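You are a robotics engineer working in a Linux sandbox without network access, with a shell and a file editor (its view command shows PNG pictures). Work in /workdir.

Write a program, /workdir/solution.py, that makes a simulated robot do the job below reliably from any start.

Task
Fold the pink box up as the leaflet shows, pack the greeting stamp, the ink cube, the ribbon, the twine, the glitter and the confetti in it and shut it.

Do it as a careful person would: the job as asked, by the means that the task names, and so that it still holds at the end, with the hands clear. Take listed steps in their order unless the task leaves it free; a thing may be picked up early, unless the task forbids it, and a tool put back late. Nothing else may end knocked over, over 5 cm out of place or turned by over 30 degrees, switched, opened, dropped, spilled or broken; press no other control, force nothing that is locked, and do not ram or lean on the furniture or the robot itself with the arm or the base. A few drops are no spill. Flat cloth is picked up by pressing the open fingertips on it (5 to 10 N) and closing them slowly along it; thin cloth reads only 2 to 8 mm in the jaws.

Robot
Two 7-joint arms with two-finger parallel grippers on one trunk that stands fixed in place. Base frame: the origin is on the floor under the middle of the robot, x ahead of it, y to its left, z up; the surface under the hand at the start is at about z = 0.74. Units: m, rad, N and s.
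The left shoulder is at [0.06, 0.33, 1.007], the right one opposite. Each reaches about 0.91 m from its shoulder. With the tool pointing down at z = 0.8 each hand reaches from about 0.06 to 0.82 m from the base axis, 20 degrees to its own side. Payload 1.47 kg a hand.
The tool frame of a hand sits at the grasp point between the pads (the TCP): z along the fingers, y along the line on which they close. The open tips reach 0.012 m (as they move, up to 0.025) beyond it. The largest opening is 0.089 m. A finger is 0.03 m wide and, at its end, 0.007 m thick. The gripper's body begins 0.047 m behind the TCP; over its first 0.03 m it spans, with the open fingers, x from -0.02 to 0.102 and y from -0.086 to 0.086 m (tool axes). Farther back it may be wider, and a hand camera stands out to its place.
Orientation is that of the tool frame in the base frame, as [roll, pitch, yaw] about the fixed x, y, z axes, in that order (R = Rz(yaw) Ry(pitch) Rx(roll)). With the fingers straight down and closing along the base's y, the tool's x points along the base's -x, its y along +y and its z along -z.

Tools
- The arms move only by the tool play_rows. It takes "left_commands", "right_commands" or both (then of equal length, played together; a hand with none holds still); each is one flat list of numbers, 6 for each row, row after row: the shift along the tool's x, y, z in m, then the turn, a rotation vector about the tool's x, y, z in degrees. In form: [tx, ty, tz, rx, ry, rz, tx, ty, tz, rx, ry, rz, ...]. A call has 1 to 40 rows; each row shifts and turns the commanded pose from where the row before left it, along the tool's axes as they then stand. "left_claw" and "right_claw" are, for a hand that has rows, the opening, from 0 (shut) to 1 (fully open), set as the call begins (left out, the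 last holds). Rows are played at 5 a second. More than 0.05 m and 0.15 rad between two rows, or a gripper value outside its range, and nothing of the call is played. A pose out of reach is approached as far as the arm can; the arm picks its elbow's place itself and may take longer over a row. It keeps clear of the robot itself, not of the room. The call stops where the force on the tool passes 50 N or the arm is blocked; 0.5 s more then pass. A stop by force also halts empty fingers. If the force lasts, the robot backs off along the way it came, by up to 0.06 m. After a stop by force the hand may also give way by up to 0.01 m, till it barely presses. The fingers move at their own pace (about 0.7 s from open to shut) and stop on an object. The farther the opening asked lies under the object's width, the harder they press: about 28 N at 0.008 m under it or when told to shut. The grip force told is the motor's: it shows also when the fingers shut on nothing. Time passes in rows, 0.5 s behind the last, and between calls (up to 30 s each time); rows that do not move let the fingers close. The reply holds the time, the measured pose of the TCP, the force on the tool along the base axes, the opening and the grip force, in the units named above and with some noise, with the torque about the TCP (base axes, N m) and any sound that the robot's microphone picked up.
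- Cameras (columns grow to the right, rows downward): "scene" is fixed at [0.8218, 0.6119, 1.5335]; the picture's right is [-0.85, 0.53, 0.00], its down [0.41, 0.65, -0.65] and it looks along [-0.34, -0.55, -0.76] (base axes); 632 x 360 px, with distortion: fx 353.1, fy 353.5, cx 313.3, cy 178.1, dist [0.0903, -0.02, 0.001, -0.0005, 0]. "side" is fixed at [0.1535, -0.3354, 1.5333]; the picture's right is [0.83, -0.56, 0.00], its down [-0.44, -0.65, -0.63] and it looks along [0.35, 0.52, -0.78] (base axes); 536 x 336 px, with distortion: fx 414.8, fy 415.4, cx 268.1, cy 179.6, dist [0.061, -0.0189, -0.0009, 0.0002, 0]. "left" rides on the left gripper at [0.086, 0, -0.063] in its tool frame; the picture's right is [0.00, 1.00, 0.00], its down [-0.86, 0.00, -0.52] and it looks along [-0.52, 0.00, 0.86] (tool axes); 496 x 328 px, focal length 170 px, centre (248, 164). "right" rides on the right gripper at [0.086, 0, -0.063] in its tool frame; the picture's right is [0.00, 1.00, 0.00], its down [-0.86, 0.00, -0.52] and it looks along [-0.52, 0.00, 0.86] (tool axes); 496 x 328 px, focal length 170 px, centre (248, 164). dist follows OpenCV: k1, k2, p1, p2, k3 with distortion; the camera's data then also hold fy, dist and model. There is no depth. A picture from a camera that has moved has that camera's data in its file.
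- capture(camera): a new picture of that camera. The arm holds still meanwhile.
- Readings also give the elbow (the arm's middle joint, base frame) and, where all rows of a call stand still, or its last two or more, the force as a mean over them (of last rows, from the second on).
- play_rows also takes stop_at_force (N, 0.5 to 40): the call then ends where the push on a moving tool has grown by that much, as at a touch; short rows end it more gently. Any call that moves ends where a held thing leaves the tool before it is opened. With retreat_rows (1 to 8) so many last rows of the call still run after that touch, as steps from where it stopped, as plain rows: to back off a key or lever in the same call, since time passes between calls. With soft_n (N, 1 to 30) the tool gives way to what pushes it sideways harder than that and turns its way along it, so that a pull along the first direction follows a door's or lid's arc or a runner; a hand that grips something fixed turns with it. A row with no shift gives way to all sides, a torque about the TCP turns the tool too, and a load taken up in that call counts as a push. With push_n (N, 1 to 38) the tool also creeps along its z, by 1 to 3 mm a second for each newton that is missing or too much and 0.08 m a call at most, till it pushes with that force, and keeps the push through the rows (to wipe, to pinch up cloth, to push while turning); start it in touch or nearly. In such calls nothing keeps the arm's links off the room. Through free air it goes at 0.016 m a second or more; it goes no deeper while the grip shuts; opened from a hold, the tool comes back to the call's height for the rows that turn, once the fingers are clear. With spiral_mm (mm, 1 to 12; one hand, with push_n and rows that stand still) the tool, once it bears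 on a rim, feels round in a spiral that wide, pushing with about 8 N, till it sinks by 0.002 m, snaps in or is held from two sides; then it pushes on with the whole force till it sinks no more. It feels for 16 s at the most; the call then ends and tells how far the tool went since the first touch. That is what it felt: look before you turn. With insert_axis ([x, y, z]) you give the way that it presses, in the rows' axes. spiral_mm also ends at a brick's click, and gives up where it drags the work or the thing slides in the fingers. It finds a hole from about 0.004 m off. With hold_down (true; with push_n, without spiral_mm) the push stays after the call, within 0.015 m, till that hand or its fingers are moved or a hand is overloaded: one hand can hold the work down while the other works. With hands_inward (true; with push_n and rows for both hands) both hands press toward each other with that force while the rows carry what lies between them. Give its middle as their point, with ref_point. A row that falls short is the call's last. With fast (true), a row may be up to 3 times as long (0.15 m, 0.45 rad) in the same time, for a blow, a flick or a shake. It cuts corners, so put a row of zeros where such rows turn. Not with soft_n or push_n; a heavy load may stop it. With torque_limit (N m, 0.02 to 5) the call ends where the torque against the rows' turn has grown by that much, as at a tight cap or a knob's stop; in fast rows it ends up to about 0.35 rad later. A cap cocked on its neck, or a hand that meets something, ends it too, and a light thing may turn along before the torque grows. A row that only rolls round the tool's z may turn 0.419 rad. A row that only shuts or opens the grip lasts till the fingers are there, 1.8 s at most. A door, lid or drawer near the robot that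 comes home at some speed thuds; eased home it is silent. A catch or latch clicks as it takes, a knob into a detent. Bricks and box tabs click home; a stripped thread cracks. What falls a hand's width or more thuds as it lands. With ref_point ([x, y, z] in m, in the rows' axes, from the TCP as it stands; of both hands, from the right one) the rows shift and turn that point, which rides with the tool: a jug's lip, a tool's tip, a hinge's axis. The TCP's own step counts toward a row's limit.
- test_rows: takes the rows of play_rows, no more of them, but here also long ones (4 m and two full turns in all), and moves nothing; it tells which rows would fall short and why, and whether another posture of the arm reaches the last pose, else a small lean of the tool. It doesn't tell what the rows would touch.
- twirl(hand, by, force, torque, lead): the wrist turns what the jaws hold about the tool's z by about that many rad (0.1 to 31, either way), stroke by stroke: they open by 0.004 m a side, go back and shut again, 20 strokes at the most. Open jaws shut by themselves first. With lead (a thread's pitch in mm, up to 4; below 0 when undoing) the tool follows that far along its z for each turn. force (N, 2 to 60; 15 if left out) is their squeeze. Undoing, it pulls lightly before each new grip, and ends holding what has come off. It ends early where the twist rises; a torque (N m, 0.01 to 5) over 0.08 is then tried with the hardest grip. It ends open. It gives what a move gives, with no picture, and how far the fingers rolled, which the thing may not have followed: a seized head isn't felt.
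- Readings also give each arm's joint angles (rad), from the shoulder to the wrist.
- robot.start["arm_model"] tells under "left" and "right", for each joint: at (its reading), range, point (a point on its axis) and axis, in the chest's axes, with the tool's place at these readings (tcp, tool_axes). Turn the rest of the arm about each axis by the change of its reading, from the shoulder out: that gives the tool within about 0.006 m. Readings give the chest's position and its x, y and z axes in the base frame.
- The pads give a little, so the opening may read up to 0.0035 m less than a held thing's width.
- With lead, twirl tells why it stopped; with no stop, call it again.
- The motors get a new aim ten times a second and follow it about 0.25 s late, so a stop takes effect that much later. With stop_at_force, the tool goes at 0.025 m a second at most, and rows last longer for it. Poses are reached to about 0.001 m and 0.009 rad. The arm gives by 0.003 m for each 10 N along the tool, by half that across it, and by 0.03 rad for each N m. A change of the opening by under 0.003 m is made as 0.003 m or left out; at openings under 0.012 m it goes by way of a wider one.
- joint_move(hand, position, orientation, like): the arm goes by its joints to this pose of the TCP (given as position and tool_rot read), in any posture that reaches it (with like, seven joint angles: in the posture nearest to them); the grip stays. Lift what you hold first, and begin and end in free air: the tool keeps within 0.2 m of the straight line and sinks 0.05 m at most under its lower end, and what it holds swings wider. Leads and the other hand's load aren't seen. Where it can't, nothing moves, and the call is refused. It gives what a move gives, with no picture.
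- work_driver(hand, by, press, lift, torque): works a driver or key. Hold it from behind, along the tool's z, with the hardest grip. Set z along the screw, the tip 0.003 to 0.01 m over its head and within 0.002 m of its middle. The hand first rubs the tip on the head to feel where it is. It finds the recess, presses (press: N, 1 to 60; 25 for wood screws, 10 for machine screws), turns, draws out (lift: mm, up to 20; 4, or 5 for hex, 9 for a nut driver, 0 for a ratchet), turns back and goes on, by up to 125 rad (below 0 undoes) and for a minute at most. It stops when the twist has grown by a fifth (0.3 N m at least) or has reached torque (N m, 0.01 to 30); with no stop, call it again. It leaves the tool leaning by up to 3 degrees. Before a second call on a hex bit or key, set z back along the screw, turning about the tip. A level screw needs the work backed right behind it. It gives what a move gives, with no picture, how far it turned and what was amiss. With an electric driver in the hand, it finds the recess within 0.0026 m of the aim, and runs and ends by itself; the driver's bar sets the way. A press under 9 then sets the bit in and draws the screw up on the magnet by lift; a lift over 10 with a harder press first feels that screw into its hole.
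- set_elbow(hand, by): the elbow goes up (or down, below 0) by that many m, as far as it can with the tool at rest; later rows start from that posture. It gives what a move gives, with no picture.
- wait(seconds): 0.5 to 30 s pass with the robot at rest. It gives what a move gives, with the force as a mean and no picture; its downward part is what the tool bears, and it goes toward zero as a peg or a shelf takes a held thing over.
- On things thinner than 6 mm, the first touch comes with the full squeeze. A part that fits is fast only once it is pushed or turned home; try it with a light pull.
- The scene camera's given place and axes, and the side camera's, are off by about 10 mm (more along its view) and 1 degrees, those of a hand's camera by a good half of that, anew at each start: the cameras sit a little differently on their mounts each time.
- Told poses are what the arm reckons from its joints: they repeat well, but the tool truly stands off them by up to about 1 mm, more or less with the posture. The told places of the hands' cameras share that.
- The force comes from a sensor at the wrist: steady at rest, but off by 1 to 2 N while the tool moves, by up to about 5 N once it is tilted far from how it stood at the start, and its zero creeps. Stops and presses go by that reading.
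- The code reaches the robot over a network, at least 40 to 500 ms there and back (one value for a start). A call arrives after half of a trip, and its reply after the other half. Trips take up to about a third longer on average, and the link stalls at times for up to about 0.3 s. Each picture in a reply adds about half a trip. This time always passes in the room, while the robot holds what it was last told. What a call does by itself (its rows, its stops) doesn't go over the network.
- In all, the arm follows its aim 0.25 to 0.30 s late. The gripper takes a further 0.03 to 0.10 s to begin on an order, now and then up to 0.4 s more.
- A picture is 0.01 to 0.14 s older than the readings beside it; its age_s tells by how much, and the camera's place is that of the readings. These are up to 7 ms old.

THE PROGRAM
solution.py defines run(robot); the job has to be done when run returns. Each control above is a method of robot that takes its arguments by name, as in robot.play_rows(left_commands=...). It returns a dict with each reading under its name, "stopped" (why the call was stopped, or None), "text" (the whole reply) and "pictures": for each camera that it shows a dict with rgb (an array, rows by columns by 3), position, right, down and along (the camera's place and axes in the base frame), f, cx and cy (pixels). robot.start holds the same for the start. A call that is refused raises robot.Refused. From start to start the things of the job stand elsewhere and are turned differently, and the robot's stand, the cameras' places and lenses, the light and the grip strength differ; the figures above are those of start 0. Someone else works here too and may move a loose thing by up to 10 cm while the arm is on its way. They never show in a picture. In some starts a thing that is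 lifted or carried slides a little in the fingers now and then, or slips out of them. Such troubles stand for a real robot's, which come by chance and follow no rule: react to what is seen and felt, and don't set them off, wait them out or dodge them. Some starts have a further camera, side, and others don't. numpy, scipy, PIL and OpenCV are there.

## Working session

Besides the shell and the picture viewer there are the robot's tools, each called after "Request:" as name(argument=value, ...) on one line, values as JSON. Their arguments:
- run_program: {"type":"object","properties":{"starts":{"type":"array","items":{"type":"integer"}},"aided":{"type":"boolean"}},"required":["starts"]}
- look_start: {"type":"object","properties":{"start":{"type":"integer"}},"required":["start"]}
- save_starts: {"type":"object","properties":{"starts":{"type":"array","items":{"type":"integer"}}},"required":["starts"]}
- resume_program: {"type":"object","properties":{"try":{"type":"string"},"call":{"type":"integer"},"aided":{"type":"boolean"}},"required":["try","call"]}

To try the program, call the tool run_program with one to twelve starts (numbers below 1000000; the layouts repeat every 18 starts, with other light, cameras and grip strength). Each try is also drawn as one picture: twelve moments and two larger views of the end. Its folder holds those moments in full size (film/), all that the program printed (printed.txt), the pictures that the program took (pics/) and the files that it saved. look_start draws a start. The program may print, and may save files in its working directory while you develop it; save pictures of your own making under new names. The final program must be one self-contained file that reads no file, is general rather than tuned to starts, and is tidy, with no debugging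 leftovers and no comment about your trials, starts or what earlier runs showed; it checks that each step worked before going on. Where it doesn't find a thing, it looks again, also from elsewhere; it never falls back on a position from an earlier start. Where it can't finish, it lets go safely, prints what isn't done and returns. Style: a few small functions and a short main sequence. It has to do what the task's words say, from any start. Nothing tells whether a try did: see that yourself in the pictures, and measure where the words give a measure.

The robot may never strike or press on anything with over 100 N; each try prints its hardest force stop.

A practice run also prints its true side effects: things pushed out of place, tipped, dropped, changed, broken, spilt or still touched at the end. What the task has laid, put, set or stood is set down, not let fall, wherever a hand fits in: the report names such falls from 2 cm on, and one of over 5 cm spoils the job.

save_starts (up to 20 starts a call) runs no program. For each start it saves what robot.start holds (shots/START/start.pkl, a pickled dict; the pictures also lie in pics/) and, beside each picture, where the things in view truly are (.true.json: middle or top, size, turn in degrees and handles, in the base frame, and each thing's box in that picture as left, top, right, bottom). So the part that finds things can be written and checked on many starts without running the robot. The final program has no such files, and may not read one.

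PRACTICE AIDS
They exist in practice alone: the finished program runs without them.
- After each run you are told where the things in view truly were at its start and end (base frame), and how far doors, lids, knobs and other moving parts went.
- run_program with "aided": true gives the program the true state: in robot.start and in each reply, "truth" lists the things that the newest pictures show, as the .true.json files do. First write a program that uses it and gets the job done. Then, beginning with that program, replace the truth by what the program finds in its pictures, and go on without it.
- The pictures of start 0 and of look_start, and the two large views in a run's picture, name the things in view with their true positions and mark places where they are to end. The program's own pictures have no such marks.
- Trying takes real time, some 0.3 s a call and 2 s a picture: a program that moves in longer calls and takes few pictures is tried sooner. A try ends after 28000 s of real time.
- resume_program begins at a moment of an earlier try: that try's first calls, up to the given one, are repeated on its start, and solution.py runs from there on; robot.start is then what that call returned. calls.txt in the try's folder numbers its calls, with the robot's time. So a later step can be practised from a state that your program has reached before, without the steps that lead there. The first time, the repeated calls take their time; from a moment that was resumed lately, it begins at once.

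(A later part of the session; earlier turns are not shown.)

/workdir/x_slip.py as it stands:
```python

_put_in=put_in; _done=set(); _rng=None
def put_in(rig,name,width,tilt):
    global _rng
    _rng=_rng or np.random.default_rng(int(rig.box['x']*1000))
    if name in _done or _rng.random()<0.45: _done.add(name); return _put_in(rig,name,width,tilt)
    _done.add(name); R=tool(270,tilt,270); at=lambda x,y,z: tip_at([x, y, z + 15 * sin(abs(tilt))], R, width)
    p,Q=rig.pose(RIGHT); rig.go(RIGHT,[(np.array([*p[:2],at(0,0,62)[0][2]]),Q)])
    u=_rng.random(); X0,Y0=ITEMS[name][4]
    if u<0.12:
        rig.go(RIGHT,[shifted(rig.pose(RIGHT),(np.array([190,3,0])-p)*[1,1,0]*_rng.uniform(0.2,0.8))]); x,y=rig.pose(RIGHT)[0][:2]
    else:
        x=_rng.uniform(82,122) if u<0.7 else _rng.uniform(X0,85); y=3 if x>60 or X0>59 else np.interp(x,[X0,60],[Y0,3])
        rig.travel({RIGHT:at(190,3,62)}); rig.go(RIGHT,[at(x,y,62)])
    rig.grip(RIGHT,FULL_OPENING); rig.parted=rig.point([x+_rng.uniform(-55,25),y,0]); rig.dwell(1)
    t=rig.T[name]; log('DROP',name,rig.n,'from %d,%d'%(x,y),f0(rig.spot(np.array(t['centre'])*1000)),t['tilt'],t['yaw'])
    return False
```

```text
truly, at the start (base frame, m): pink box middle [0.541, 0.283, 0.741], turned 10.0 degrees; greeting stamp middle [0.625, -0.111, 0.757], turned 116.0 degrees; pink box inside top [0.541, 0.285, 0.743], turned 10.0 degrees; ink cube middle [0.59, -0.028, 0.757], turned 102.0 degrees; ribbon middle [0.457, -0.171, 0.757], turned 101.0 degrees; twine middle [0.426, -0.084, 0.757], turned 119.0 degrees; glitter middle [0.543, -0.144, 0.757], turned 117.0 degrees; confetti middle [0.512, -0.057, 0.757], turned 103.0 degrees; project board middle [0.525, -0.099, 0.744], turned 110.0 degrees; pink box left front ear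 middle [0.434, 0.17, 0.741], turned to -0.0 degrees (shut 90.0, open 0.0); pink box left side middle [0.418, 0.261, 0.741], turned to 0.0 degrees (shut 90.0, open 0.0); pink box front wall middle [0.557, 0.194, 0.741], turned to -0.0 degrees (shut 90.0, open 0.0); pink box wall top middle [0.562, 0.168, 0.741], turned to -0.0 degrees (shut 90.0, open 0.0); pink box inner wall middle [0.566, 0.142, 0.741], turned to -0.0 degrees (shut 90.0, open 0.0); pink box left back ear middle [0.402, 0.349, 0.741], turned to 0.0 degrees (shut 90.0, open 0.0); pink box back wall middle [0.525, 0.372, 0.741], turned to -0.0 degrees (shut 90.0, open 0.0)
truly, at the end (base frame, m): pink box middle [0.405, 0.182, 0.741], turned -86.0 degrees; greeting stamp middle [0.385, 0.178, 0.752], turned -176.0 degrees; pink box inside top [0.407, 0.182, 0.743], turned -86.0 degrees; ink cube middle [0.432, 0.188, 0.752], turned -86.0 degrees; ribbon middle [0.38, 0.241, 0.752], turned -106.0 degrees; twine middle [0.436, 0.126, 0.752], turned 127.0 degrees; pink box wall top middle [0.342, 0.178, 0.789], turned to 82.3 degrees (shut 90.0, open 0.0); pink box lid flap middle [0.351, 0.178, 0.778], turned to 89.7 degrees (shut 90.0, open 0.0); pink box front wall middle [0.339, 0.177, 0.765], turned to 89.4 degrees (shut 90.0, open 0.0); pink box inner wall middle [0.346, 0.178, 0.766], turned to 96.7 degrees (shut 90.0, open 0.0); pink box lid middle [0.413, 0.182, 0.793], turned to 89.0 degrees (shut 90.0, open 0.0); pink box right front ear middle [0.347, 0.105, 0.766], turned to 89.6 degrees (shut 90.0, open 0.0); pink box back wall middle [0.473, 0.187, 0.765], turned to 87.0 degrees (shut 90.0, open 0.0); pink box left front ear middle [0.337, 0.25, 0.765], turned to 89.6 degrees (shut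 90.0, open 0.0); pink box right back ear middle [0.474, 0.111, 0.765], turned to 89.3 degrees (shut 90.0, open 0.0); pink box left back ear middle [0.464, 0.262, 0.765], turned to 89.3 degrees (shut 90.0, open 0.0)
truly, parts that move: pink box left front ear turns from 90 (shut) to 0 (open) degrees: -0 at the start, -10 to 101.6 on the way, 89.6 at the end; pink box left side turns from 90 (shut) to 0 (open) degrees: 0 at the start, 0 to 139.3 on the way, 89.1 at the end; pink box front wall turns from 90 (shut) to 0 (open) degrees: -0 at the start, -0 to 90.6 on the way, 89.4 at the end; pink box wall top turns from 90 (shut) to 0 (open) degrees: -0 at the start, -0 to 98.1 on the way, 82.3 at the end; pink box inner wall turns from 90 (shut) to 0 (open) degrees: -0 at the start, -0 to 109.5 on the way, 96.7 at the end; pink box left back ear turns from 90 (shut) to 0 (open) degrees: 0 at the start, -10 to 172 on the way, 89.3 at the end; pink box back wall turns from 90 (shut) to 0 (open) degrees: -0 at the start, -0.4 to 90.5 on the way, 87 at the end; pink box left lid wing turns from 90 (shut) to 0 (open) degrees: 0 at the start, 0 to 164.1 on the way, 94.9 at the end
DONE

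start 58: the program ran to its end; ended at 1081 s after 539 calls; force stops 0; side effects: swap glitter was dropped, not set down; glitter was let fall 6 cm into its place; picture: runs/054_start58/film.png
truly, at the start (base frame, m): pink box middle [0.463, 0.192, 0.741], turned -88.0 degrees; greeting stamp middle [0.482, -0.355, 0.757], turned 9.0 degrees; pink box inside top [0.465, 0.192, 0.743], turned -88.0 degrees; ink cube middle [0.571, -0.346, 0.757], turned -5.0 degrees; ribbon middle [0.472, -0.178, 0.757], turned -6.0 degrees; twine middle [0.564, -0.173, 0.757], turned 12.0 degrees; glitter middle [0.474, -0.268, 0.757], turned 10.0 degrees; confetti middle [0.566, -0.263, 0.757], turned -4.0 degrees; pink box right side middle [0.468, 0.067, 0.741], turned to 0.0 degrees (shut 90.0, open 0.0); pink box right front ear middle [0.375, 0.064, 0.741], turned to -0.0 degrees (shut 90.0, open 0.0); pink box front wall middle [0.373, 0.189, 0.741], turned to -0.0 degrees (shut 90.0, open 0.0); pink box right back ear middle [0.557, 0.07, 0.741], turned to 0.0 degrees (shut 90.0, open 0.0); pink box wall top middle [0.346, 0.188, 0.741], turned to -0.0 degrees (shut 90.0, open 0.0); pink box back wall middle [0.554, 0.195, 0.741], turned to -0.0 degrees (shut 90.0, open 0.0); pink box inner wall middle [0.32, 0.187, 0.741], turned to -0.0 degrees (shut 90.0, open 0.0); pink box right lid wing middle [0.645, 0.084, 0.741], turned to 0.0 degrees (shut 90.0, open 0.0)
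truly, at the end (base frame, m): pink box middle [0.404, 0.179, 0.741], turned -86.0 degrees; greeting stamp middle [0.383, 0.173, 0.752], turned -176.0 degrees; pink box inside top [0.405, 0.179, 0.743], turned -86.0 degrees; ink cube middle [0.431, 0.185, 0.752], turned 94.0 degrees; ribbon middle [0.378, 0.235, 0.752], turned -5.0 degrees; twine middle [0.436, 0.126, 0.752], turned -23.0 degrees; glitter middle [0.392, 0.128, 0.752], turned -43.0 degrees; confetti middle [0.566, -0.263, 0.757], turned -4.0 degrees; pink box wall top middle [0.34, 0.174, 0.789], turned to 82.0 degrees (shut 90.0, open 0.0); pink box right front ear middle [0.346, 0.102, 0.766], turned to 89.6 degrees (shut 90.0, open 0.0); pink box right side middle [0.411, 0.077, 0.765], turned to 88.8 degrees (shut 90.0, open 0.0); pink box inner wall middle [0.344, 0.175, 0.766], turned to 97.0 degrees (shut 90.0, open 0.0); pink box front wall middle [0.337, 0.174, 0.765], turned to 89.4 degrees (shut 90.0, open 0.0); pink box right back ear middle [0.473, 0.108, 0.765], turned to 88.0 degrees (shut 90.0, open 0.0); pink box back wall middle [0.489, 0.185, 0.755], turned to 35.5 degrees (shut 90.0, open 0.0); pink box left front ear middle [0.335, 0.247, 0.765], turned to 89.6 degrees (shut 90.0, open 0.0)
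truly, parts that move: pink box right side turns from 90 (shut) to 0 (open) degrees: 0 at the start, 0 to 138.4 on the way, 88.8 at the end; pink box right front ear turns from 90 (shut) to 0 (open) degrees: -0 at the start, -8.1 to 98.5 on the way, 89.6 at the end; pink box front wall turns from 90 (shut) to 0 (open) degrees: -0 at the start, -0 to 90.6 on the way, 89.4 at the end; pink box right back ear turns from 90 (shut) to 0 (open) degrees: 0 at the start, -8.1 to 172 on the way, 88 at the end; pink box wall top turns from 90 (shut) to 0 (open) degrees: -0 at the start, -0 to 97.8 on the way, 82 at the end; pink box back wall turns from 90 (shut) to 0 (open) degrees: -0 at the start, -0.1 to 85.6 on the way, 35.5 at the end; pink box inner wall turns from 90 (shut) to 0 (open) degrees: -0 at the start, -0 to 107.9 on the way, 97 at the end; pink box right lid wing turns from 90 (shut) to 0 (open) degrees: 0 at the start, 0 to 162.9 on the way, 93.7 at the end
FAILED 10 pack the supplies the glitter could not be packed call 536

start 59: the program ran to its end; ended at 991 s after 522 calls; force stops 0; side effects: glitter was let fall 4 cm into its place; picture: runs/054_start59/film.png
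truly, at the start (base frame, m): pink box middle [0.544, 0.278, 0.741], turned -25.0 degrees; greeting stamp middle [0.493, -0.037, 0.757], turned -56.0 degrees; pink box inside top [0.545, 0.28, 0.743], turned -25.0 degrees; ink cube middle [0.539, -0.114, 0.757], turned -70.0 degrees; ribbon middle [0.65, 0.046, 0.757], turned -71.0 degrees; twine middle [0.693, -0.035, 0.757], turned -53.0 degrees; glitter middle [0.569, 0.007, 0.757], turned -55.0 degrees; confetti middle [0.612, -0.075, 0.757], turned -69.0 degrees; pink box inner wall middle [0.483, 0.149, 0.741], turned to -0.0 degrees (shut 90.0, open 0.0); pink box wall top middle [0.494, 0.172, 0.741], turned to -0.0 degrees (shut 90.0, open 0.0); pink box front wall middle [0.505, 0.197, 0.741], turned to -0.0 degrees (shut 90.0, open 0.0); pink box left front ear middle [0.392, 0.248, 0.741], turned to -0.0 degrees (shut 90.0, open 0.0); pink box left side middle [0.431, 0.332, 0.741], turned to 0.0 degrees (shut 90.0, open 0.0); project board middle [0.593, -0.035, 0.744], turned -62.0 degrees; pink box right front ear middle [0.617, 0.141, 0.741], turned to -0.0 degrees (shut 90.0, open 0.0); pink box right side middle [0.657, 0.224, 0.741], turned to 0.0 degrees (shut 90.0, open 0.0)
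truly, at the end (base frame, m): pink box middle [0.405, 0.191, 0.741], turned -80.0 degrees; greeting stamp middle [0.384, 0.183, 0.752], turned 11.0 degrees; pink box inside top [0.406, 0.191, 0.743], turned -80.0 degrees; ink cube middle [0.428, 0.2, 0.752], turned 10.0 degrees; ribbon middle [0.372, 0.244, 0.752], turned 55.0 degrees; twine middle [0.439, 0.138, 0.752], turned 78.0 degrees; glitter middle [0.425, 0.078, 0.76], turned 7.0 degrees; confetti middle [0.394, 0.125, 0.752], turned 1.0 degrees; pink box right back ear middle [0.48, 0.128, 0.765], turned to 89.7 degrees (shut 90.0, open 0.0); pink box right side middle [0.423, 0.09, 0.765], turned to 88.8 degrees (shut 90.0, open 0.0); pink box wall top middle [0.342, 0.18, 0.789], turned to 81.9 degrees (shut 90.0, open 0.0); pink box right front ear middle [0.355, 0.108, 0.766], turned to 89.6 degrees (shut 90.0, open 0.0); pink box inner wall middle [0.346, 0.18, 0.766], turned to 97.1 degrees (shut 90.0, open 0.0); pink box back wall middle [0.489, 0.206, 0.755], turned to 35.1 degrees (shut 90.0, open 0.0); pink box right lid wing middle [0.568, 0.122, 0.819], turned to 93.4 degrees (shut 90.0, open 0.0); pink box front wall middle [0.339, 0.179, 0.765], turned to 89.4 degrees (shut 90.0, open 0.0)
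truly, parts that move: pink box inner wall turns from 90 (shut) to 0 (open) degrees: -0 at the start, -0 to 107.6 on the way, 97.1 at the end; pink box wall top turns from 90 (shut) to 0 (open) degrees: -0 at the start, -0 to 98.5 on the way, 81.9 at the end; pink box front wall turns from 90 (shut) to 0 (open) degrees: -0 at the start, -0 to 90.6 on the way, 89.4 at the end; pink box left front ear turns from 90 (shut) to 0 (open) degrees: -0 at the start, -12.7 to 99.2 on the way, 89.6 at the end; pink box left side turns from 90 (shut) to 0 (open) degrees: 0 at the start, 0 to 140.6 on the way, 89.2 at the end; pink box right front ear turns from 90 (shut) to 0 (open) degrees: -0 at the start, -5.6 to 99.9 on the way, 89.6 at the end; pink box right side turns from 90 (shut) to 0 (open) degrees: 0 at the start, 0 to 137.2 on the way, 88.8 at the end; pink box left back ear turns from 90 (shut) to 0 (open) degrees: 0 at the start, -12.7 to 172 on the way, 88.3 at the end
FAILED 10 pack the supplies the confetti could not be packed call 519

start 60: the program ran to its end; ended at 797 s after 401 calls; force stops 0; side effects: swap stamp was dropped, not set down; greeting stamp was let fall 6 cm into its place; picture: runs/054_start60/film.png
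truly, at the start (base frame, m): pink box middle [0.6, 0.201, 0.741], turned -50.0 degrees; greeting stamp middle [0.483, -0.137, 0.757], turned -57.0 degrees; pink box inside top [0.601, 0.202, 0.743], turned -50.0 degrees; ink cube middle [0.528, -0.215, 0.757], turned -71.0 degrees; ribbon middle [0.642, -0.057, 0.757], turned -72.0 degrees; twine middle [0.683, -0.139, 0.757], turned -54.0 degrees; glitter middle [0.56, -0.095, 0.757], turned -56.0 degrees; confetti middle [0.602, -0.177, 0.757], turned -70.0 degrees; pink box inner wall middle [0.489, 0.109, 0.741], turned to -0.0 degrees (shut 90.0, open 0.0); pink box wall top middle [0.51, 0.126, 0.741], turned to -0.0 degrees (shut 90.0, open 0.0); pink box front wall middle [0.53, 0.143, 0.741], turned to -0.0 degrees (shut 90.0, open 0.0); project board middle [0.584, -0.137, 0.744], turned -63.0 degrees; pink box left front ear middle [0.449, 0.238, 0.741], turned to -0.0 degrees (shut 90.0, open 0.0); pink box right front ear middle [0.608, 0.045, 0.741], turned to -0.0 degrees (shut 90.0, open 0.0); pink box left side middle [0.52, 0.297, 0.741], turned to 0.0 degrees (shut 90.0, open 0.0); pink box right side middle [0.68, 0.104, 0.741], turned to 0.0 degrees (shut 90.0, open 0.0)
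truly, at the end (base frame, m): pink box middle [0.439, 0.18, 0.741], turned -90.0 degrees; greeting stamp middle [0.459, -0.057, 0.749], turned -59.0 degrees; pink box inside top [0.441, 0.18, 0.743], turned -90.0 degrees; ink cube middle [0.528, -0.215, 0.757], turned -71.0 degrees; ribbon middle [0.642, -0.057, 0.757], turned -72.0 degrees; twine middle [0.683, -0.139, 0.757], turned -54.0 degrees; glitter middle [0.562, -0.094, 0.757], turned -57.0 degrees; confetti middle [0.602, -0.177, 0.757], turned -70.0 degrees; project board middle [0.584, -0.137, 0.744], turned -63.0 degrees; pink box right lid wing middle [0.589, 0.084, 0.818], turned to 95.3 degrees (shut 90.0, open 0.0); pink box left lid wing middle [0.589, 0.275, 0.818], turned to 94.1 degrees (shut 90.0, open 0.0); pink box left side middle [0.44, 0.282, 0.765], turned to 89.1 degrees (shut 90.0, open 0.0); pink box right back ear middle [0.502, 0.104, 0.765], turned to 90.1 degrees (shut 90.0, open 0.0); pink box right side middle [0.439, 0.078, 0.765], turned to 88.8 degrees (shut 90.0, open 0.0); pink box left back ear middle [0.504, 0.255, 0.765], turned to 87.1 degrees (shut 90.0, open 0.0); pink box left front ear middle [0.376, 0.253, 0.765], turned to 89.6 degrees (shut 90.0, open 0.0)
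truly, parts that move: pink box inner wall turns from 90 (shut) to 0 (open) degrees: -0 at the start, -0 to 109.4 on the way, 96.3 at the end; pink box wall top turns from 90 (shut) to 0 (open) degrees: -0 at the start, -0 to 98.5 on the way, 82.7 at the end; pink box front wall turns from 90 (shut) to 0 (open) degrees: -0 at the start, -0 to 90.5 on the way, 89.4 at the end; pink box left front ear turns from 90 (shut) to 0 (open) degrees: -0 at the start, -8.8 to 100.4 on the way, 89.6 at the end; pink box right front ear turns from 90 (shut) to 0 (open) degrees: -0 at the start, -7.4 to 98.1 on the way, 89.6 at the end; pink box left side turns from 90 (shut) to 0 (open) degrees: 0 at the start, 0 to 138.7 on the way, 89.1 at the end; pink box right side turns from 90 (shut) to 0 (open) degrees: 0 at the start, 0 to 138.1 on the way, 88.8 at the end; pink box left back ear turns from 90 (shut) to 0 (open) degrees: 0 at the start, -8.8 to 172 on the way, 87.1 at the end
FAILED 10 pack the supplies the greeting stamp could not be packed call 398

start 62: the program ran to its end; ended at 767 s after 393 calls; force stops 0; side effects: none; picture: runs/054_start62/film.png
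truly, at the start (base frame, m): pink box middle [0.4, 0.178, 0.741], turned -58.0 degrees; greeting stamp middle [0.503, -0.305, 0.757], turned 75.0 degrees; pink box inside top [0.401, 0.179, 0.743], turned -58.0 degrees; ink cube middle [0.53, -0.219, 0.757], turned 61.0 degrees; ribbon middle [0.336, -0.242, 0.757], turned 60.0 degrees; twine middle [0.369, -0.156, 0.757], turned 79.0 degrees; glitter middle [0.42, -0.277, 0.757], turned 76.0 degrees; confetti middle [0.452, -0.191, 0.757], turned 63.0 degrees; pink box right front ear middle [0.387, 0.023, 0.741], turned to -0.0 degrees (shut 90.0, open 0.0); pink box right side middle [0.466, 0.072, 0.741], turned to 0.0 degrees (shut 90.0, open 0.0); pink box front wall middle [0.323, 0.131, 0.741], turned to -0.0 degrees (shut 90.0, open 0.0); pink box wall top middle [0.3, 0.117, 0.741], turned to -0.0 degrees (shut 90.0, open 0.0); project board middle [0.435, -0.231, 0.744], turned 69.0 degrees; pink box inner wall middle [0.278, 0.103, 0.741], turned to -0.0 degrees (shut 90.0, open 0.0); pink box right back ear middle [0.542, 0.119, 0.741], turned to 0.0 degrees (shut 90.0, open 0.0); pink box back wall middle [0.477, 0.226, 0.741], turned to -0.0 degrees (shut 90.0, open 0.0)
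truly, at the end (base frame, m): pink box middle [0.403, 0.183, 0.741], turned -87.0 degrees; pink box inside top [0.405, 0.183, 0.743], turned -87.0 degrees; ribbon middle [0.376, 0.239, 0.752], turned 138.0 degrees; twine middle [0.432, 0.126, 0.752], turned 141.0 degrees; glitter middle [0.384, 0.119, 0.752], turned 156.0 degrees; confetti middle [0.425, 0.246, 0.752], turned 141.0 degrees; pink box wall top middle [0.34, 0.179, 0.789], turned to 81.7 degrees (shut 90.0, open 0.0); pink box lid flap middle [0.348, 0.18, 0.776], turned to 89.2 degrees (shut 90.0, open 0.0); pink box front wall middle [0.337, 0.179, 0.765], turned to 89.4 degrees (shut 90.0, open 0.0); pink box inner wall middle [0.344, 0.179, 0.766], turned to 97.4 degrees (shut 90.0, open 0.0); pink box lid middle [0.411, 0.183, 0.792], turned to 89.8 degrees (shut 90.0, open 0.0); pink box right front ear middle [0.344, 0.106, 0.766], turned to 89.6 degrees (shut 90.0, open 0.0); pink box left front ear middle [0.336, 0.252, 0.766], turned to 89.6 degrees (shut 90.0, open 0.0); pink box back wall middle [0.471, 0.187, 0.765], turned to 87.1 degrees (shut 90.0, open 0.0); pink box right back ear middle [0.471, 0.111, 0.765], turned to 89.3 degrees (shut 90.0, open 0.0); pink box left back ear middle [0.463, 0.262, 0.765], turned to 89.3 degrees (shut 90.0, open 0.0)
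truly, parts that move: pink box right front ear turns from 90 (shut) to 0 (open) degrees: -0 at the start, -5.2 to 100.5 on the way, 89.6 at the end; pink box right side turns from 90 (shut) to 0 (open) degrees: 0 at the start, 0 to 137 on the way, 88.8 at the end; pink box front wall turns from 90 (shut) to 0 (open) degrees: -0 at the start, -0 to 90.6 on the way, 89.4 at the end; pink box wall top turns from 90 (shut) to 0 (open) degrees: -0 at the start, -0 to 98.5 on the way, 81.7 at the end; pink box inner wall turns from 90 (shut) to 0 (open) degrees: -0 at the start, -0 to 109.1 on the way, 97.4 at the end; pink box right back ear turns from 90 (shut) to 0 (open) degrees: 0 at the start, -5.2 to 172 on the way, 89.3 at the end; pink box back wall turns from 90 (shut) to 0 (open) degrees: -0 at the start, -0.4 to 90.6 on the way, 87.1 at the end; pink box left back ear turns from 90 (shut) to 0 (open) degrees: 0 at the start, -11.7 to 171.6 on the way, 89.3 at the end
DONE

start 65: the program ran to its end; ended at 777 s after 426 calls; force stops 0; side effects: none; picture: runs/054_start65/film.png
truly, at the start (base frame, m): pink box middle [0.514, 0.093, 0.741], turned -75.0 degrees; greeting stamp middle [0.675, -0.171, 0.757], turned -176.0 degrees; pink box inside top [0.516, 0.093, 0.743], turned -75.0 degrees; ink cube middle [0.585, -0.173, 0.757], turned 170.0 degrees; ribbon middle [0.67, -0.348, 0.757], turned 169.0 degrees; twine middle [0.578, -0.346, 0.757], turned -172.0 degrees; glitter middle [0.675, -0.259, 0.757], turned -175.0 degrees; confetti middle [0.584, -0.256, 0.757], turned 172.0 degrees; pink box wall top middle [0.401, 0.062, 0.741], turned to -0.0 degrees (shut 90.0, open 0.0); pink box inner wall middle [0.375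, 0.055, 0.741], turned to -0.0 degrees (shut 90.0, open 0.0); pink box front wall middle [0.427, 0.069, 0.741], turned to -0.0 degrees (shut 90.0, open 0.0); pink box left front ear middle [0.392, 0.189, 0.741], turned to -0.0 degrees (shut 90.0, open 0.0); pink box left side middle [0.481, 0.213, 0.741], turned to 0.0 degrees (shut 90.0, open 0.0); pink box right front ear middle [0.457, -0.052, 0.741], turned to -0.0 degrees (shut 90.0, open 0.0); project board middle [0.627, -0.259, 0.744], turned 178.0 degrees; pink box right side middle [0.546, -0.028, 0.741], turned to 0.0 degrees (shut 90.0, open 0.0)
truly, at the end (base frame, m): pink box middle [0.432, 0.183, 0.741], turned -86.0 degrees; greeting stamp middle [0.408, 0.177, 0.752], turned -176.0 degrees; pink box inside top [0.433, 0.183, 0.743], turned -86.0 degrees; ink cube middle [0.456, 0.189, 0.752], turned -86.0 degrees; ribbon middle [0.405, 0.241, 0.752], turned 157.0 degrees; twine middle [0.46, 0.127, 0.752], turned -78.0 degrees; glitter middle [0.453, 0.248, 0.752], turned -80.0 degrees; confetti middle [0.414, 0.117, 0.752], turned -110.0 degrees; pink box wall top middle [0.368, 0.178, 0.789], turned to 82.2 degrees (shut 90.0, open 0.0); pink box front wall middle [0.365, 0.178, 0.765], turned to 89.4 degrees (shut 90.0, open 0.0); pink box lid flap middle [0.376, 0.178, 0.77], turned to 87.4 degrees (shut 90.0, open 0.0); pink box inner wall middle [0.372, 0.178, 0.766], turned to 96.8 degrees (shut 90.0, open 0.0); pink box lid middle [0.439, 0.183, 0.789], turned to 92.2 degrees (shut 90.0, open 0.0); pink box back wall middle [0.499, 0.188, 0.765], turned to 87.3 degrees (shut 90.0, open 0.0); pink box right front ear middle [0.374, 0.105, 0.765], turned to 89.6 degrees (shut 90.0, open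 0.0); pink box left front ear middle [0.363, 0.25, 0.765], turned to 89.6 degrees (shut 90.0, open 0.0)
truly, parts that move: pink box wall top turns from 90 (shut) to 0 (open) degrees: -0 at the start, -0 to 98.3 on the way, 82.2 at the end; pink box inner wall turns from 90 (shut) to 0 (open) degrees: -0 at the start, -0 to 108.9 on the way, 96.8 at the end; pink box front wall turns from 90 (shut) to 0 (open) degrees: -0 at the start, -0.1 to 90.5 on the way, 89.4 at the end; pink box left front ear turns from 90 (shut) to 0 (open) degrees: -0 at the start, -9.5 to 98.7 on the way, 89.6 at the end; pink box left side turns from 90 (shut) to 0 (open) degrees: 0 at the start, 0 to 139.1 on the way, 89.1 at the end; pink box right front ear turns from 90 (shut) to 0 (open) degrees: -0 at the start, -11 to 97.7 on the way, 89.6 at the end; pink box right side turns from 90 (shut) to 0 (open) degrees: 0 at the start, 0 to 139.8 on the way, 88.8 at the end; pink box left back ear turns from 90 (shut) to 0 (open) degrees: 0 at the start, -9.5 to 172 on the way, 89.4 at the end
DONE

start 66: the program ran to its end; ended at 791 s after 421 calls; force stops 0; side effects: none; picture: runs/054_start66/film.png
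truly, at the start (base frame, m): pink box middle [0.608, 0.21, 0.741], turned 14.0 degrees; greeting stamp middle [0.712, -0.167, 0.757], turned 96.0 degrees; pink box inside top [0.608, 0.212, 0.743], turned 14.0 degrees; ink cube middle [0.706, -0.077, 0.757], turned 82.0 degrees; ribbon middle [0.534, -0.168, 0.757], turned 81.0 degrees; twine middle [0.533, -0.076, 0.757], turned 100.0 degrees; glitter middle [0.624, -0.171, 0.757], turned 98.0 degrees; confetti middle [0.623, -0.079, 0.757], turned 84.0 degrees; pink box left side middle [0.487, 0.181, 0.741], turned to 0.0 degrees (shut 90.0, open 0.0); pink box left front ear middle [0.509, 0.091, 0.741], turned to -0.0 degrees (shut 90.0, open 0.0); pink box left back ear middle [0.466, 0.268, 0.741], turned to 0.0 degrees (shut 90.0, open 0.0); pink box front wall middle [0.63, 0.122, 0.741], turned to -0.0 degrees (shut 90.0, open 0.0); pink box wall top middle [0.636, 0.096, 0.741], turned to -0.0 degrees (shut 90.0, open 0.0); pink box inner wall middle [0.642, 0.07, 0.741], turned to -0.0 degrees (shut 90.0, open 0.0); pink box back wall middle [0.587, 0.298, 0.741], turned to -0.0 degrees (shut 90.0, open 0.0); pink box left lid wing middle [0.455, 0.356, 0.741], turned to 0.0 degrees (shut 90.0, open 0.0)
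truly, at the end (base frame, m): pink box middle [0.439, 0.183, 0.741], turned -90.0 degrees; greeting stamp middle [0.42, 0.18, 0.752], turned -180.0 degrees; pink box inside top [0.441, 0.183, 0.743], turned -90.0 degrees; ink cube middle [0.467, 0.188, 0.752], turned 180.0 degrees; ribbon middle [0.416, 0.242, 0.752], turned 156.0 degrees; twine middle [0.466, 0.125, 0.752], turned 161.0 degrees; glitter middle [0.468, 0.245, 0.752], turned 172.0 degrees; confetti middle [0.417, 0.121, 0.752], turned 144.0 degrees; pink box wall top middle [0.376, 0.183, 0.789], turned to 81.9 degrees (shut 90.0, open 0.0); pink box front wall middle [0.373, 0.183, 0.765], turned to 89.4 degrees (shut 90.0, open 0.0); pink box lid flap middle [0.383, 0.183, 0.769], turned to 89.8 degrees (shut 90.0, open 0.0); pink box inner wall middle [0.38, 0.183, 0.766], turned to 97.1 degrees (shut 90.0, open 0.0); pink box lid middle [0.444, 0.183, 0.788], turned to 90.4 degrees (shut 90.0, open 0.0); pink box back wall middle [0.506, 0.183, 0.765], turned to 89.8 degrees (shut 90.0, open 0.0); pink box right front ear middle [0.376, 0.111, 0.765], turned to 89.6 degrees (shut 90.0, open 0.0); pink box left front ear middle [0.376, 0.256, 0.765], turned to 89.6 degrees (shut 90.0, open 0.0)
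truly, parts that move: pink box left side turns from 90 (shut) to 0 (open) degrees: 0 at the start, 0 to 139.6 on the way, 88.8 at the end; pink box left front ear turns from 90 (shut) to 0 (open) degrees: -0 at the start, -10.6 to 102.5 on the way, 89.6 at the end; pink box left back ear turns from 90 (shut) to 0 (open) degrees: 0 at the start, -10.6 to 172 on the way, 89.6 at the end; pink box front wall turns from 90 (shut) to 0 (open) degrees: -0 at the start, -0 to 90.5 on the way, 89.4 at the end; pink box wall top turns from 90 (shut) to 0 (open) degrees: -0 at the start, -0 to 97.9 on the way, 81.9 at the end; pink box inner wall turns from 90 (shut) to 0 (open) degrees: -0 at the start, -0 to 108.6 on the way, 97.1 at the end; pink box back wall turns from 90 (shut) to 0 (open) degrees: -0 at the start, -0.2 to 90.5 on the way, 89.8 at the end; pink box left lid wing turns from 90 (shut) to 0 (open) degrees: 0 at the start, 0 to 165.9 on the way, 95.2 at the end
DONE

start 68: the program ran to its end; ended at 761 s after 395 calls; force stops 0; side effects: swap ink was dropped, not set down; ink cube was let fall 6 cm into its place; picture: runs/054_start68/film.png
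truly, at the start (base frame, m): pink box middle [0.537, 0.252, 0.741], turned -15.0 degrees; greeting stamp middle [0.553, -0.278, 0.757], turned 0.0 degrees; pink box inside top [0.537, 0.253, 0.743], turned -15.0 degrees; ink cube middle [0.643, -0.283, 0.757], turned -14.0 degrees; ribbon middle [0.573, -0.101, 0.757], turned -15.0 degrees; twine middle [0.664, -0.111, 0.757], turned 3.0 degrees; glitter middle [0.56, -0.19, 0.757], turned 1.0 degrees; confetti middle [0.651, -0.2, 0.757], turned -13.0 degrees; pink box inner wall middle [0.499, 0.113, 0.741], turned to -0.0 degrees (shut 90.0, open 0.0); pink box wall top middle [0.506, 0.139, 0.741], turned to -0.0 degrees (shut 90.0, open 0.0); pink box front wall middle [0.513, 0.165, 0.741], turned to -0.0 degrees (shut 90.0, open 0.0); pink box left front ear middle [0.392, 0.195, 0.741], turned to -0.0 degrees (shut 90.0, open 0.0); pink box left side middle [0.416, 0.285, 0.741], turned to 0.0 degrees (shut 90.0, open 0.0); pink box right front ear middle [0.633, 0.13, 0.741], turned to -0.0 degrees (shut 90.0, open 0.0); pink box right side middle [0.658, 0.219, 0.741], turned to 0.0 degrees (shut 90.0, open 0.0); project board middle [0.608, -0.194, 0.744], turned -6.0 degrees
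truly, at the end (base frame, m): pink box middle [0.405, 0.178, 0.741], turned -86.0 degrees; greeting stamp middle [0.386, 0.176, 0.752], turned 94.0 degrees; pink box inside top [0.406, 0.178, 0.743], turned -86.0 degrees; ink cube middle [0.416, 0.097, 0.752], turned 97.0 degrees; ribbon middle [0.573, -0.101, 0.757], turned -15.0 degrees; twine middle [0.664, -0.111, 0.757], turned 3.0 degrees; glitter middle [0.56, -0.19, 0.757], turned 1.0 degrees; confetti middle [0.651, -0.2, 0.757], turned -13.0 degrees; pink box right side middle [0.412, 0.076, 0.765], turned to 88.9 degrees (shut 90.0, open 0.0); pink box right back ear middle [0.474, 0.108, 0.765], turned to 87.9 degrees (shut 90.0, open 0.0); pink box right front ear middle [0.347, 0.101, 0.766], turned to 89.6 degrees (shut 90.0, open 0.0); pink box wall top middle [0.341, 0.173, 0.789], turned to 83.0 degrees (shut 90.0, open 0.0); pink box inner wall middle [0.345, 0.174, 0.766], turned to 96.1 degrees (shut 90.0, open 0.0); pink box front wall middle [0.338, 0.173, 0.765], turned to 89.4 degrees (shut 90.0, open 0.0); pink box right lid wing middle [0.558, 0.094, 0.821], turned to 95.2 degrees (shut 90.0, open 0.0); pink box back wall middle [0.49, 0.184, 0.755], turned to 36.0 degrees (shut 90.0, open 0.0)
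truly, parts that move: pink box inner wall turns from 90 (shut) to 0 (open) degrees: -0 at the start, -0 to 106.4 on the way, 96.1 at the end; pink box wall top turns from 90 (shut) to 0 (open) degrees: -0 at the start, -0 to 98.4 on the way, 83 at the end; pink box front wall turns from 90 (shut) to 0 (open) degrees: -0 at the start, -0 to 90.5 on the way, 89.4 at the end; pink box left front ear turns from 90 (shut) to 0 (open) degrees: -0 at the start, -10.5 to 99.4 on the way, 89.6 at the end; pink box left side turns from 90 (shut) to 0 (open) degrees: 0 at the start, 0 to 139.5 on the way, 89.1 at the end; pink box right front ear turns from 90 (shut) to 0 (open) degrees: -0 at the start, -8 to 102.1 on the way, 89.6 at the end; pink box right side turns from 90 (shut) to 0 (open) degrees: 0 at the start, 0 to 138.3 on the way, 88.9 at the end; pink box left back ear turns from 90 (shut) to 0 (open) degrees: 0 at the start, -10.5 to 171.6 on the way, 89.7 at the end
FAILED 10 pack the supplies the ink cube could not be packed call 392

start 71: the program ran to its end; ended at 978 s after 516 calls; force stops 0; side effects: swap stamp was dropped, not set down; swap glitter was dropped, not set down; greeting stamp was let fall 5 cm into its place; glitter was let fall 5 cm into its place; picture: runs/054_start71/film.png
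truly, at the start (base frame, m): pink box middle [0.546, 0.185, 0.741], turned 4.0 degrees; greeting stamp middle [0.691, -0.173, 0.757], turned 106.0 degrees; pink box inside top [0.546, 0.187, 0.743], turned 4.0 degrees; ink cube middle [0.67, -0.086, 0.757], turned 92.0 degrees; ribbon middle [0.516, -0.205, 0.757], turned 91.0 degrees; twine middle [0.5, -0.114, 0.757], turned 110.0 degrees; glitter middle [0.605, -0.192, 0.757], turned 107.0 degrees; confetti middle [0.589, -0.101, 0.757], turned 94.0 degrees; pink box left side middle [0.421, 0.177, 0.741], turned to 0.0 degrees (shut 90.0, open 0.0); pink box left front ear middle [0.428, 0.085, 0.741], turned to -0.0 degrees (shut 90.0, open 0.0); napkin middle [0.393, -0.569, 0.761], its own corners [[0.404, -0.524, 0.74], [0.447, -0.615, 0.747], [0.327, -0.682, 0.74], [0.28, -0.516, 0.74]], 35% lying open; pink box left back ear middle [0.415, 0.266, 0.741], turned to 0.0 degrees (shut 90.0, open 0.0); pink box front wall middle [0.553, 0.095, 0.741], turned to -0.0 degrees (shut 90.0, open 0.0); pink box back wall middle [0.54, 0.275, 0.741], turned to -0.0 degrees (shut 90.0, open 0.0); pink box wall top middle [0.554, 0.069, 0.741], turned to -0.0 degrees (shut 90.0, open 0.0); pink box inner wall middle [0.556, 0.042, 0.741], turned to -0.0 degrees (shut 90.0, open 0.0)
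truly, at the end (base frame, m): pink box middle [0.404, 0.184, 0.741], turned -87.0 degrees; greeting stamp middle [0.383, 0.18, 0.752], turned -175.0 degrees; pink box inside top [0.406, 0.184, 0.743], turned -87.0 degrees; ink cube middle [0.434, 0.19, 0.752], turned -87.0 degrees; ribbon middle [0.38, 0.242, 0.752], turned 170.0 degrees; twine middle [0.438, 0.132, 0.752], turned 175.0 degrees; glitter middle [0.394, 0.134, 0.752], turned -141.0 degrees; confetti middle [0.589, -0.101, 0.757], turned 94.0 degrees; pink box wall top middle [0.341, 0.18, 0.789], turned to 82.6 degrees (shut 90.0, open 0.0); pink box right front ear middle [0.345, 0.107, 0.766], turned to 89.6 degrees (shut 90.0, open 0.0); pink box right side middle [0.41, 0.082, 0.765], turned to 88.8 degrees (shut 90.0, open 0.0); pink box inner wall middle [0.345, 0.18, 0.766], turned to 96.4 degrees (shut 90.0, open 0.0); pink box front wall middle [0.338, 0.18, 0.765], turned to 89.4 degrees (shut 90.0, open 0.0); pink box right back ear middle [0.473, 0.112, 0.765], turned to 88.0 degrees (shut 90.0, open 0.0); pink box back wall middle [0.49, 0.189, 0.755], turned to 35.1 degrees (shut 90.0, open 0.0); pink box left front ear middle [0.337, 0.252, 0.766], turned to 89.6 degrees (shut 90.0, open 0.0)
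truly, parts that move: pink box left side turns from 90 (shut) to 0 (open) degrees: 0 at the start, 0 to 139.5 on the way, 88.8 at the end; pink box left front ear turns from 90 (shut) to 0 (open) degrees: -0 at the start, -10.3 to 102 on the way, 89.6 at the end; pink box left back ear turns from 90 (shut) to 0 (open) degrees: 0 at the start, -10.3 to 172 on the way, 87.8 at the end; pink box front wall turns from 90 (shut) to 0 (open) degrees: -0 at the start, -0 to 90.5 on the way, 89.4 at the end; pink box back wall turns from 90 (shut) to 0 (open) degrees: -0 at the start, -0.4 to 85.2 on the way, 35.1 at the end; pink box wall top turns from 90 (shut) to 0 (open) degrees: -0 at the start, -0 to 98.1 on the way, 82.6 at the end; pink box inner wall turns from 90 (shut) to 0 (open) degrees: -0 at the start, -0 to 104.4 on the way, 96.4 at the end; pink box left lid wing turns from 90 (shut) to 0 (open) degrees: 0 at the start, 0 to 164.3 on the way, 94.3 at the end
FAILED 10 pack the supplies the glitter could not be packed call 513
```

```bash
cd /workdir; for d in runs/054_*; do echo "## $d"; grep -E "DROP|FALLEN" $d/log.txt | sed -E 's/FALLEN ([0-9]+) ([a-z ]{4}) [-0-9,]+/F \1 \2/' | awk '/DROP/{c=0} {c++; if(c<=4) print}' | cut -c1-130; done
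```

```text
## runs/054_start54
DROP ribbon 290 from -31,-16 -33,-17,22 25 -19.0
  F 298 ribb 0.70 (75, (0, 180)) ('0,2,1', 'true', '-33,-17,22', 25, -19.0)
  F 310 ribb 0.71 (90, (0, 180)) ('0,2,1', 'true', '-33,-19,22', 25, -19.0)
  F 322 ribb 0.69 (90, (0, 180)) ('0,2,1', 'true', '-33,-19,22', 25, -19.0)
DROP twine 370 from 88,3 43,3,12 180 13.0
  F 378 twin 0.79 (0, None) ('1,1,0', 'true', '43,3,12', 180, 13.0)
DROP confetti 427 from 92,3 64,-19,12 0 -22.0
  F 435 conf 0.61 (0, None) ('-14,120,20', 'true', '64,-19,12', 0, -22.0)
  F 451 conf 0.60 (0, None) ('-14,120,20', 'true', '64,-19,12', 0, -22.0)
  F 467 conf 0.60 (0, None) ('-14,120,20', 'true', '64,-19,12', 0, -22.0)
## runs/054_start55
DROP twine 309 from 88,3 41,2,12 180 98.0
  F 317 twin 0.82 (0, None) ('0,1,0', 'true', '41,2,12', 180, 98.0)
## runs/054_start56
DROP greeting stamp 274 from 106,3 194,-12,9 0 -155.0
  F 282 gree 0.44 (-90, (90, 270)) ('66,121,8', 'true', '194,-12,9', 0, -155.0)
  F 294 gree 0.39 (170, None) ('142,21,8', 'true', '194,-12,9', 0, -155.0)
  F 310 gree 0.46 (90, None) ('154,-21,28', 'true', '194,-12,9', 0, -155.0)
## runs/054_start57
DROP greeting stamp 266 from 60,3 60,2,12 0 -178.0
  F 274 gree 0.71 (0, None) ('1,-1,0', 'true', '60,2,12', 0, -178.0)
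DROP ribbon 319 from 107,3 148,0,9 180 -170.0
  F 327 ribb 0.69 (0, None) ('1,0,0', 'true', '148,0,9', 180, -170.0)
DROP twine 355 from 219,2 217,1,17 0 119.0
  F 363 twin 0.74 (0, (0, 180)) ('0,-2,11', 'true', '217,1,17', 0, 119.0)
  F 382 twin 0.63 (0, None) ('1,-1,0', 'true', '131,-26,9', 0, 33.0)
## runs/054_start58
DROP greeting stamp 243 from 112,3 168,-17,14 90 -113.0
  F 251 gree 0.39 (60, (90, 270)) ('-1,2,0', 'true', '168,-17,14', 90, -113.0)
  F 270 gree 0.65 (10, None) ('-1,1,0', 'true', '157,9,9', 180, -173.0)
DROP ink cube 298 from 285,37 279,38,9 0 -1.0
  F 306 ink  0.77 (0, None) ('-1,0,0', 'true', '279,38,9', 0, -1.0)
DROP ribbon 335 from 111,3 119,3,24 90 4.0
  F 343 ribb 0.51 (90, (0, 180)) ('1,1,0', 'true', '119,3,24', 90, 4.0)
  F 362 ribb 0.64 (0, None) ('0,1,0', 'true', '167,15,9', 180, -55.0)
DROP twine 391 from 102,3 147,2,9 180 -86.0
  F 399 twin 0.63 (0, None) ('0,0,0', 'true', '147,2,9', 180, -86.0)
DROP glitter 428 from 99,3 52,-15,12 180 -43.0
  F 436 glit 0.73 (0, None) ('-1,1,0', 'true', '52,-15,12', 180, -43.0)
  F 448 glit 0.73 (0, None) ('-1,1,0', 'true', '52,-15,12', 180, -43.0)
  F 460 glit 0.74 (0, None) ('-1,1,0', 'true', '52,-15,12', 180, -43.0)
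## runs/054_start59
DROP ribbon 302 from 88,3 42,-2,12 180 -29.0
  F 310 ribb 0.73 (0, None) ('-2,-1,0', 'true', '42,-2,12', 180, -29.0)
DROP confetti 375 from 121,3 64,-21,12 0 1.0
  F 383 conf 0.60 (0, None) ('41,14,20', 'true', '64,-21,12', 0, 1.0)
  F 399 conf 0.57 (0, None) ('41,12,20', 'true', '64,-21,12', 0, 1.0)
  F 415 conf 0.56 (0, None) ('41,12,20', 'true', '64,-21,12', 0, 1.0)
## runs/054_start60
DROP greeting stamp 254 from 239,18 236,19,9 0 -59.0
  F 262 gree 0.53 (30, (0, 180)) ('102,-38,23', 'true', '236,19,9', 0, -59.0)
  F 278 gree 0.60 (165, (0, 180)) ('102,-38,21', 'true', '236,19,9', 0, -59.0)
  F 294 gree 0.60 (0, (0, 180)) ('102,-38,21', 'true', '236,19,9', 0, -59.0)
## runs/054_start62
DROP greeting stamp 256 from 97,3 67,2,12 180 -175.0
  F 264 gree 0.53 (0, None) ('-1,-1,0', 'true', '67,2,12', 180, -175.0)
## runs/054_start65
DROP greeting stamp 254 from 94,3 57,4,12 180 94.0
  F 262 gree 0.59 (90, None) ('-3,0,0', 'true', '57,4,12', 180, 94.0)
DROP ribbon 307 from 113,3 123,2,24 90 -176.0
  F 315 ribb 0.51 (90, (0, 180)) ('-1,1,0', 'true', '123,2,24', 90, -176.0)
  F 334 ribb 0.61 (0, None) ('-2,1,0', 'true', '165,-23,9', 180, 108.0)
## runs/054_start66
DROP greeting stamp 265 from 232,74 226,80,29 44 110.0
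  F 273 gree 0.41 (105, (0, 180)) ('2,-1,3', 'true', '226,80,29', 44, 110.0)
  F 292 gree 0.48 (90, None) ('-1,1,0', 'true', '145,-26,9', 0, 89.0)
## runs/054_start68
DROP ink cube 284 from 82,3 84,5,12 0 97.0
  F 292 ink  0.57 (10, None) ('0,0,0', 'true', '84,5,12', 0, 97.0)
  F 304 ink  0.58 (10, None) ('0,0,0', 'true', '84,5,12', 0, 97.0)
  F 316 ink  0.58 (10, None) ('0,0,0', 'true', '84,5,12', 0, 97.0)
## runs/054_start71
DROP greeting stamp 267 from 37,-6 37,-6,12 0 -176.0
  F 275 gree 0.69 (0, None) ('0,1,0', 'true', '37,-6,12', 0, -176.0)
DROP ink cube 314 from 111,3 131,5,9 0 -177.0
  F 322 ink  0.75 (0, None) ('0,1,0', 'true', '131,5,9', 0, -177.0)
DROP twine 368 from 222,23 221,23,9 0 113.0
  F 376 twin 0.57 (0, None) ('0,0,0', 'true', '221,23,9', 0, 113.0)
DROP glitter 405 from 100,3 51,-15,12 180 -141.0
  F 413 glit 0.75 (0, None) ('0,1,0', 'true', '51,-15,12', 180, -141.0)
  F 425 glit 0.77 (0, None) ('0,1,0', 'true', '51,-15,12', 180, -141.0)
  F 437 glit 0.76 (0, None) ('0,1,0', 'true', '51,-15,12', 180, -141.0)
```

```bash
cd /workdir; sed -n '/DROP glitter/,$p' runs/054_start58/log.txt | sed -n 6,14p | cut -c1-150; echo; sed -n '/DROP ink/,$p' runs/054_start68/log.txt | sed -n 6,13p | cut -c1-150; echo;  sed -n '/DROP ribbon/,/DROP twine/p' runs/054_start54/log.txt | grep -vE "^[0-9]+ R [-0-9]+,[-0-9]+,2[0-9][0-9] " | head -50| cut -c1-130; ls runs/054_start58/shot_4[23]*
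```

```text
  FALLEN 436 glit 415,59,740 0.73 (0, None) ('-1,1,0', 'true', '52,-15,12', 180, -43.0)
437 R 53,-16,90 w50 q0.0,0.9,1.2,1.7,-0.9,1.2,-0.9
438 R 51,-16,56
439 R 50,-16,22 STOP
440 R 52,-15,100
441 R 20,-37,222 w89
443 R 87,-44,222 w89
445 R 85,7,223 w89
447 R 12,11,222 w89

  FALLEN 292 ink  414,91,740 0.57 (10, None) ('0,0,0', 'true', '84,5,12', 0, 97.0)
293 R 81,6,90 w44
294 R 80,6,57
295 R 81,6,48 STOP
296 R 82,5,99
297 R 51,-18,222 w89
299 R 119,-22,222 w89
301 R 118,28,223 w89

DROP ribbon 290 from -31,-16 -33,-17,22 25 -19.0
  FALLEN 298 ribb 384,238,740 0.70 (75, (0, 180)) ('0,2,1', 'true', '-33,-17,22', 25, -19.0)
299 R -36,-16,91 w58 q0.9,0.7,0.1,1.4,-0.1,1.0,-0.2
300 R -34,-16,55
301 R -34,-16,22 [1,-1|1] STOP
302 R -35,-16,98
  FALLEN 310 ribb 386,214,773 0.71 (90, (0, 180)) ('0,2,1', 'true', '-33,-19,22', 25, -19.0)
311 R -34,-19,90 w58 q0.8,0.7,0.3,1.4,-0.2,1.0,-0.4
312 R -35,-19,56
313 R -35,-18,41 STOP
314 R -34,-18,99
  FALLEN 322 ribb 384,214,773 0.69 (90, (0, 180)) ('0,2,1', 'true', '-33,-19,22', 25, -19.0)
323 R -34,-18,89 w58 q0.8,0.7,0.3,1.4,-0.3,1.1,-0.4
324 R -35,-17,58 e0,2,2
325 R -35,-17,22
326 R -35,-17,22 STOP
327 R -35,-17,26
328 R -35,-17,24 w48
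329 R 140,-26,94 q-0.3,0.2,1.0,2.4,0.9,0.4,-1.8 rib(141,-25,91)
330 R 140,-25,45 rib(140,-25,41)
331 R 140,-25,17 rib(141,-25,13) STOP
332 R 143,-25,20 w68 rib(141,-25,9)
333 R 142,-26,98
  FALLEN 341 ribb 392,19,740 0.64 (0, None) ('-1,1,0', 'true', '141,-25,9', 0, -20.0)
342 R 140,-25,91 w68
343 R 140,-26,25 q-1.4,-0.6,2.2,2.1,0.7,0.8,-1.5
344 R 139,-26,5
345 R 140,-26,1 STOP
346 R 140,-25,7
347 R 140,-26,3 w48
348 R 140,-26,63 rib(142,-26,69)
349 R 190,3,62 rib(190,4,68)
350 R -59,-23,61 q-1.7,-0.9,2.5,1.3,0.5,1.1,-2.4 rib(-58,-22,67)
351 R -58,-24,61
  look  322R  335R  337R  339R  341R  352R  d2 [1,-1|0] mis 0.061 0.5s
353 R -59,-22,62
354 R -59,-22,16 rib(-59,-21,22)
355 R -59,-22,7 rib(-59,-21,13) STOP
356 R -59,-22,8 w55 gre(3,-21,12) [-1,-1|0]
357 R 189,-1,102 q-1.6,-0.3,2.3,2.1,0.3,0.9,-2.7
358 R 373,230,112 w88 q-2.2,-0.9,2.2,1.4,0.7,1.2,-2.0
  sight 359 twin ('2,1', 27, '')
360 R 373,230,91 w68
361 R 372,231,34
362 R 373,230,14
363 R 373,230,9 STOP
364 R 372,230,15
365 R 372,230,11 w47
366 R 372,230,62 twi(373,229,68)
367 R 190,2,62 q-1.6,-0.4,2.3,2.1,0.4,0.8,-2.8 twi(190,2,68)
runs/054_start58/shot_430.pkl
runs/054_start58/shot_432.pkl
runs/054_start58/shot_434.pkl
runs/054_start58/shot_436.pkl
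```

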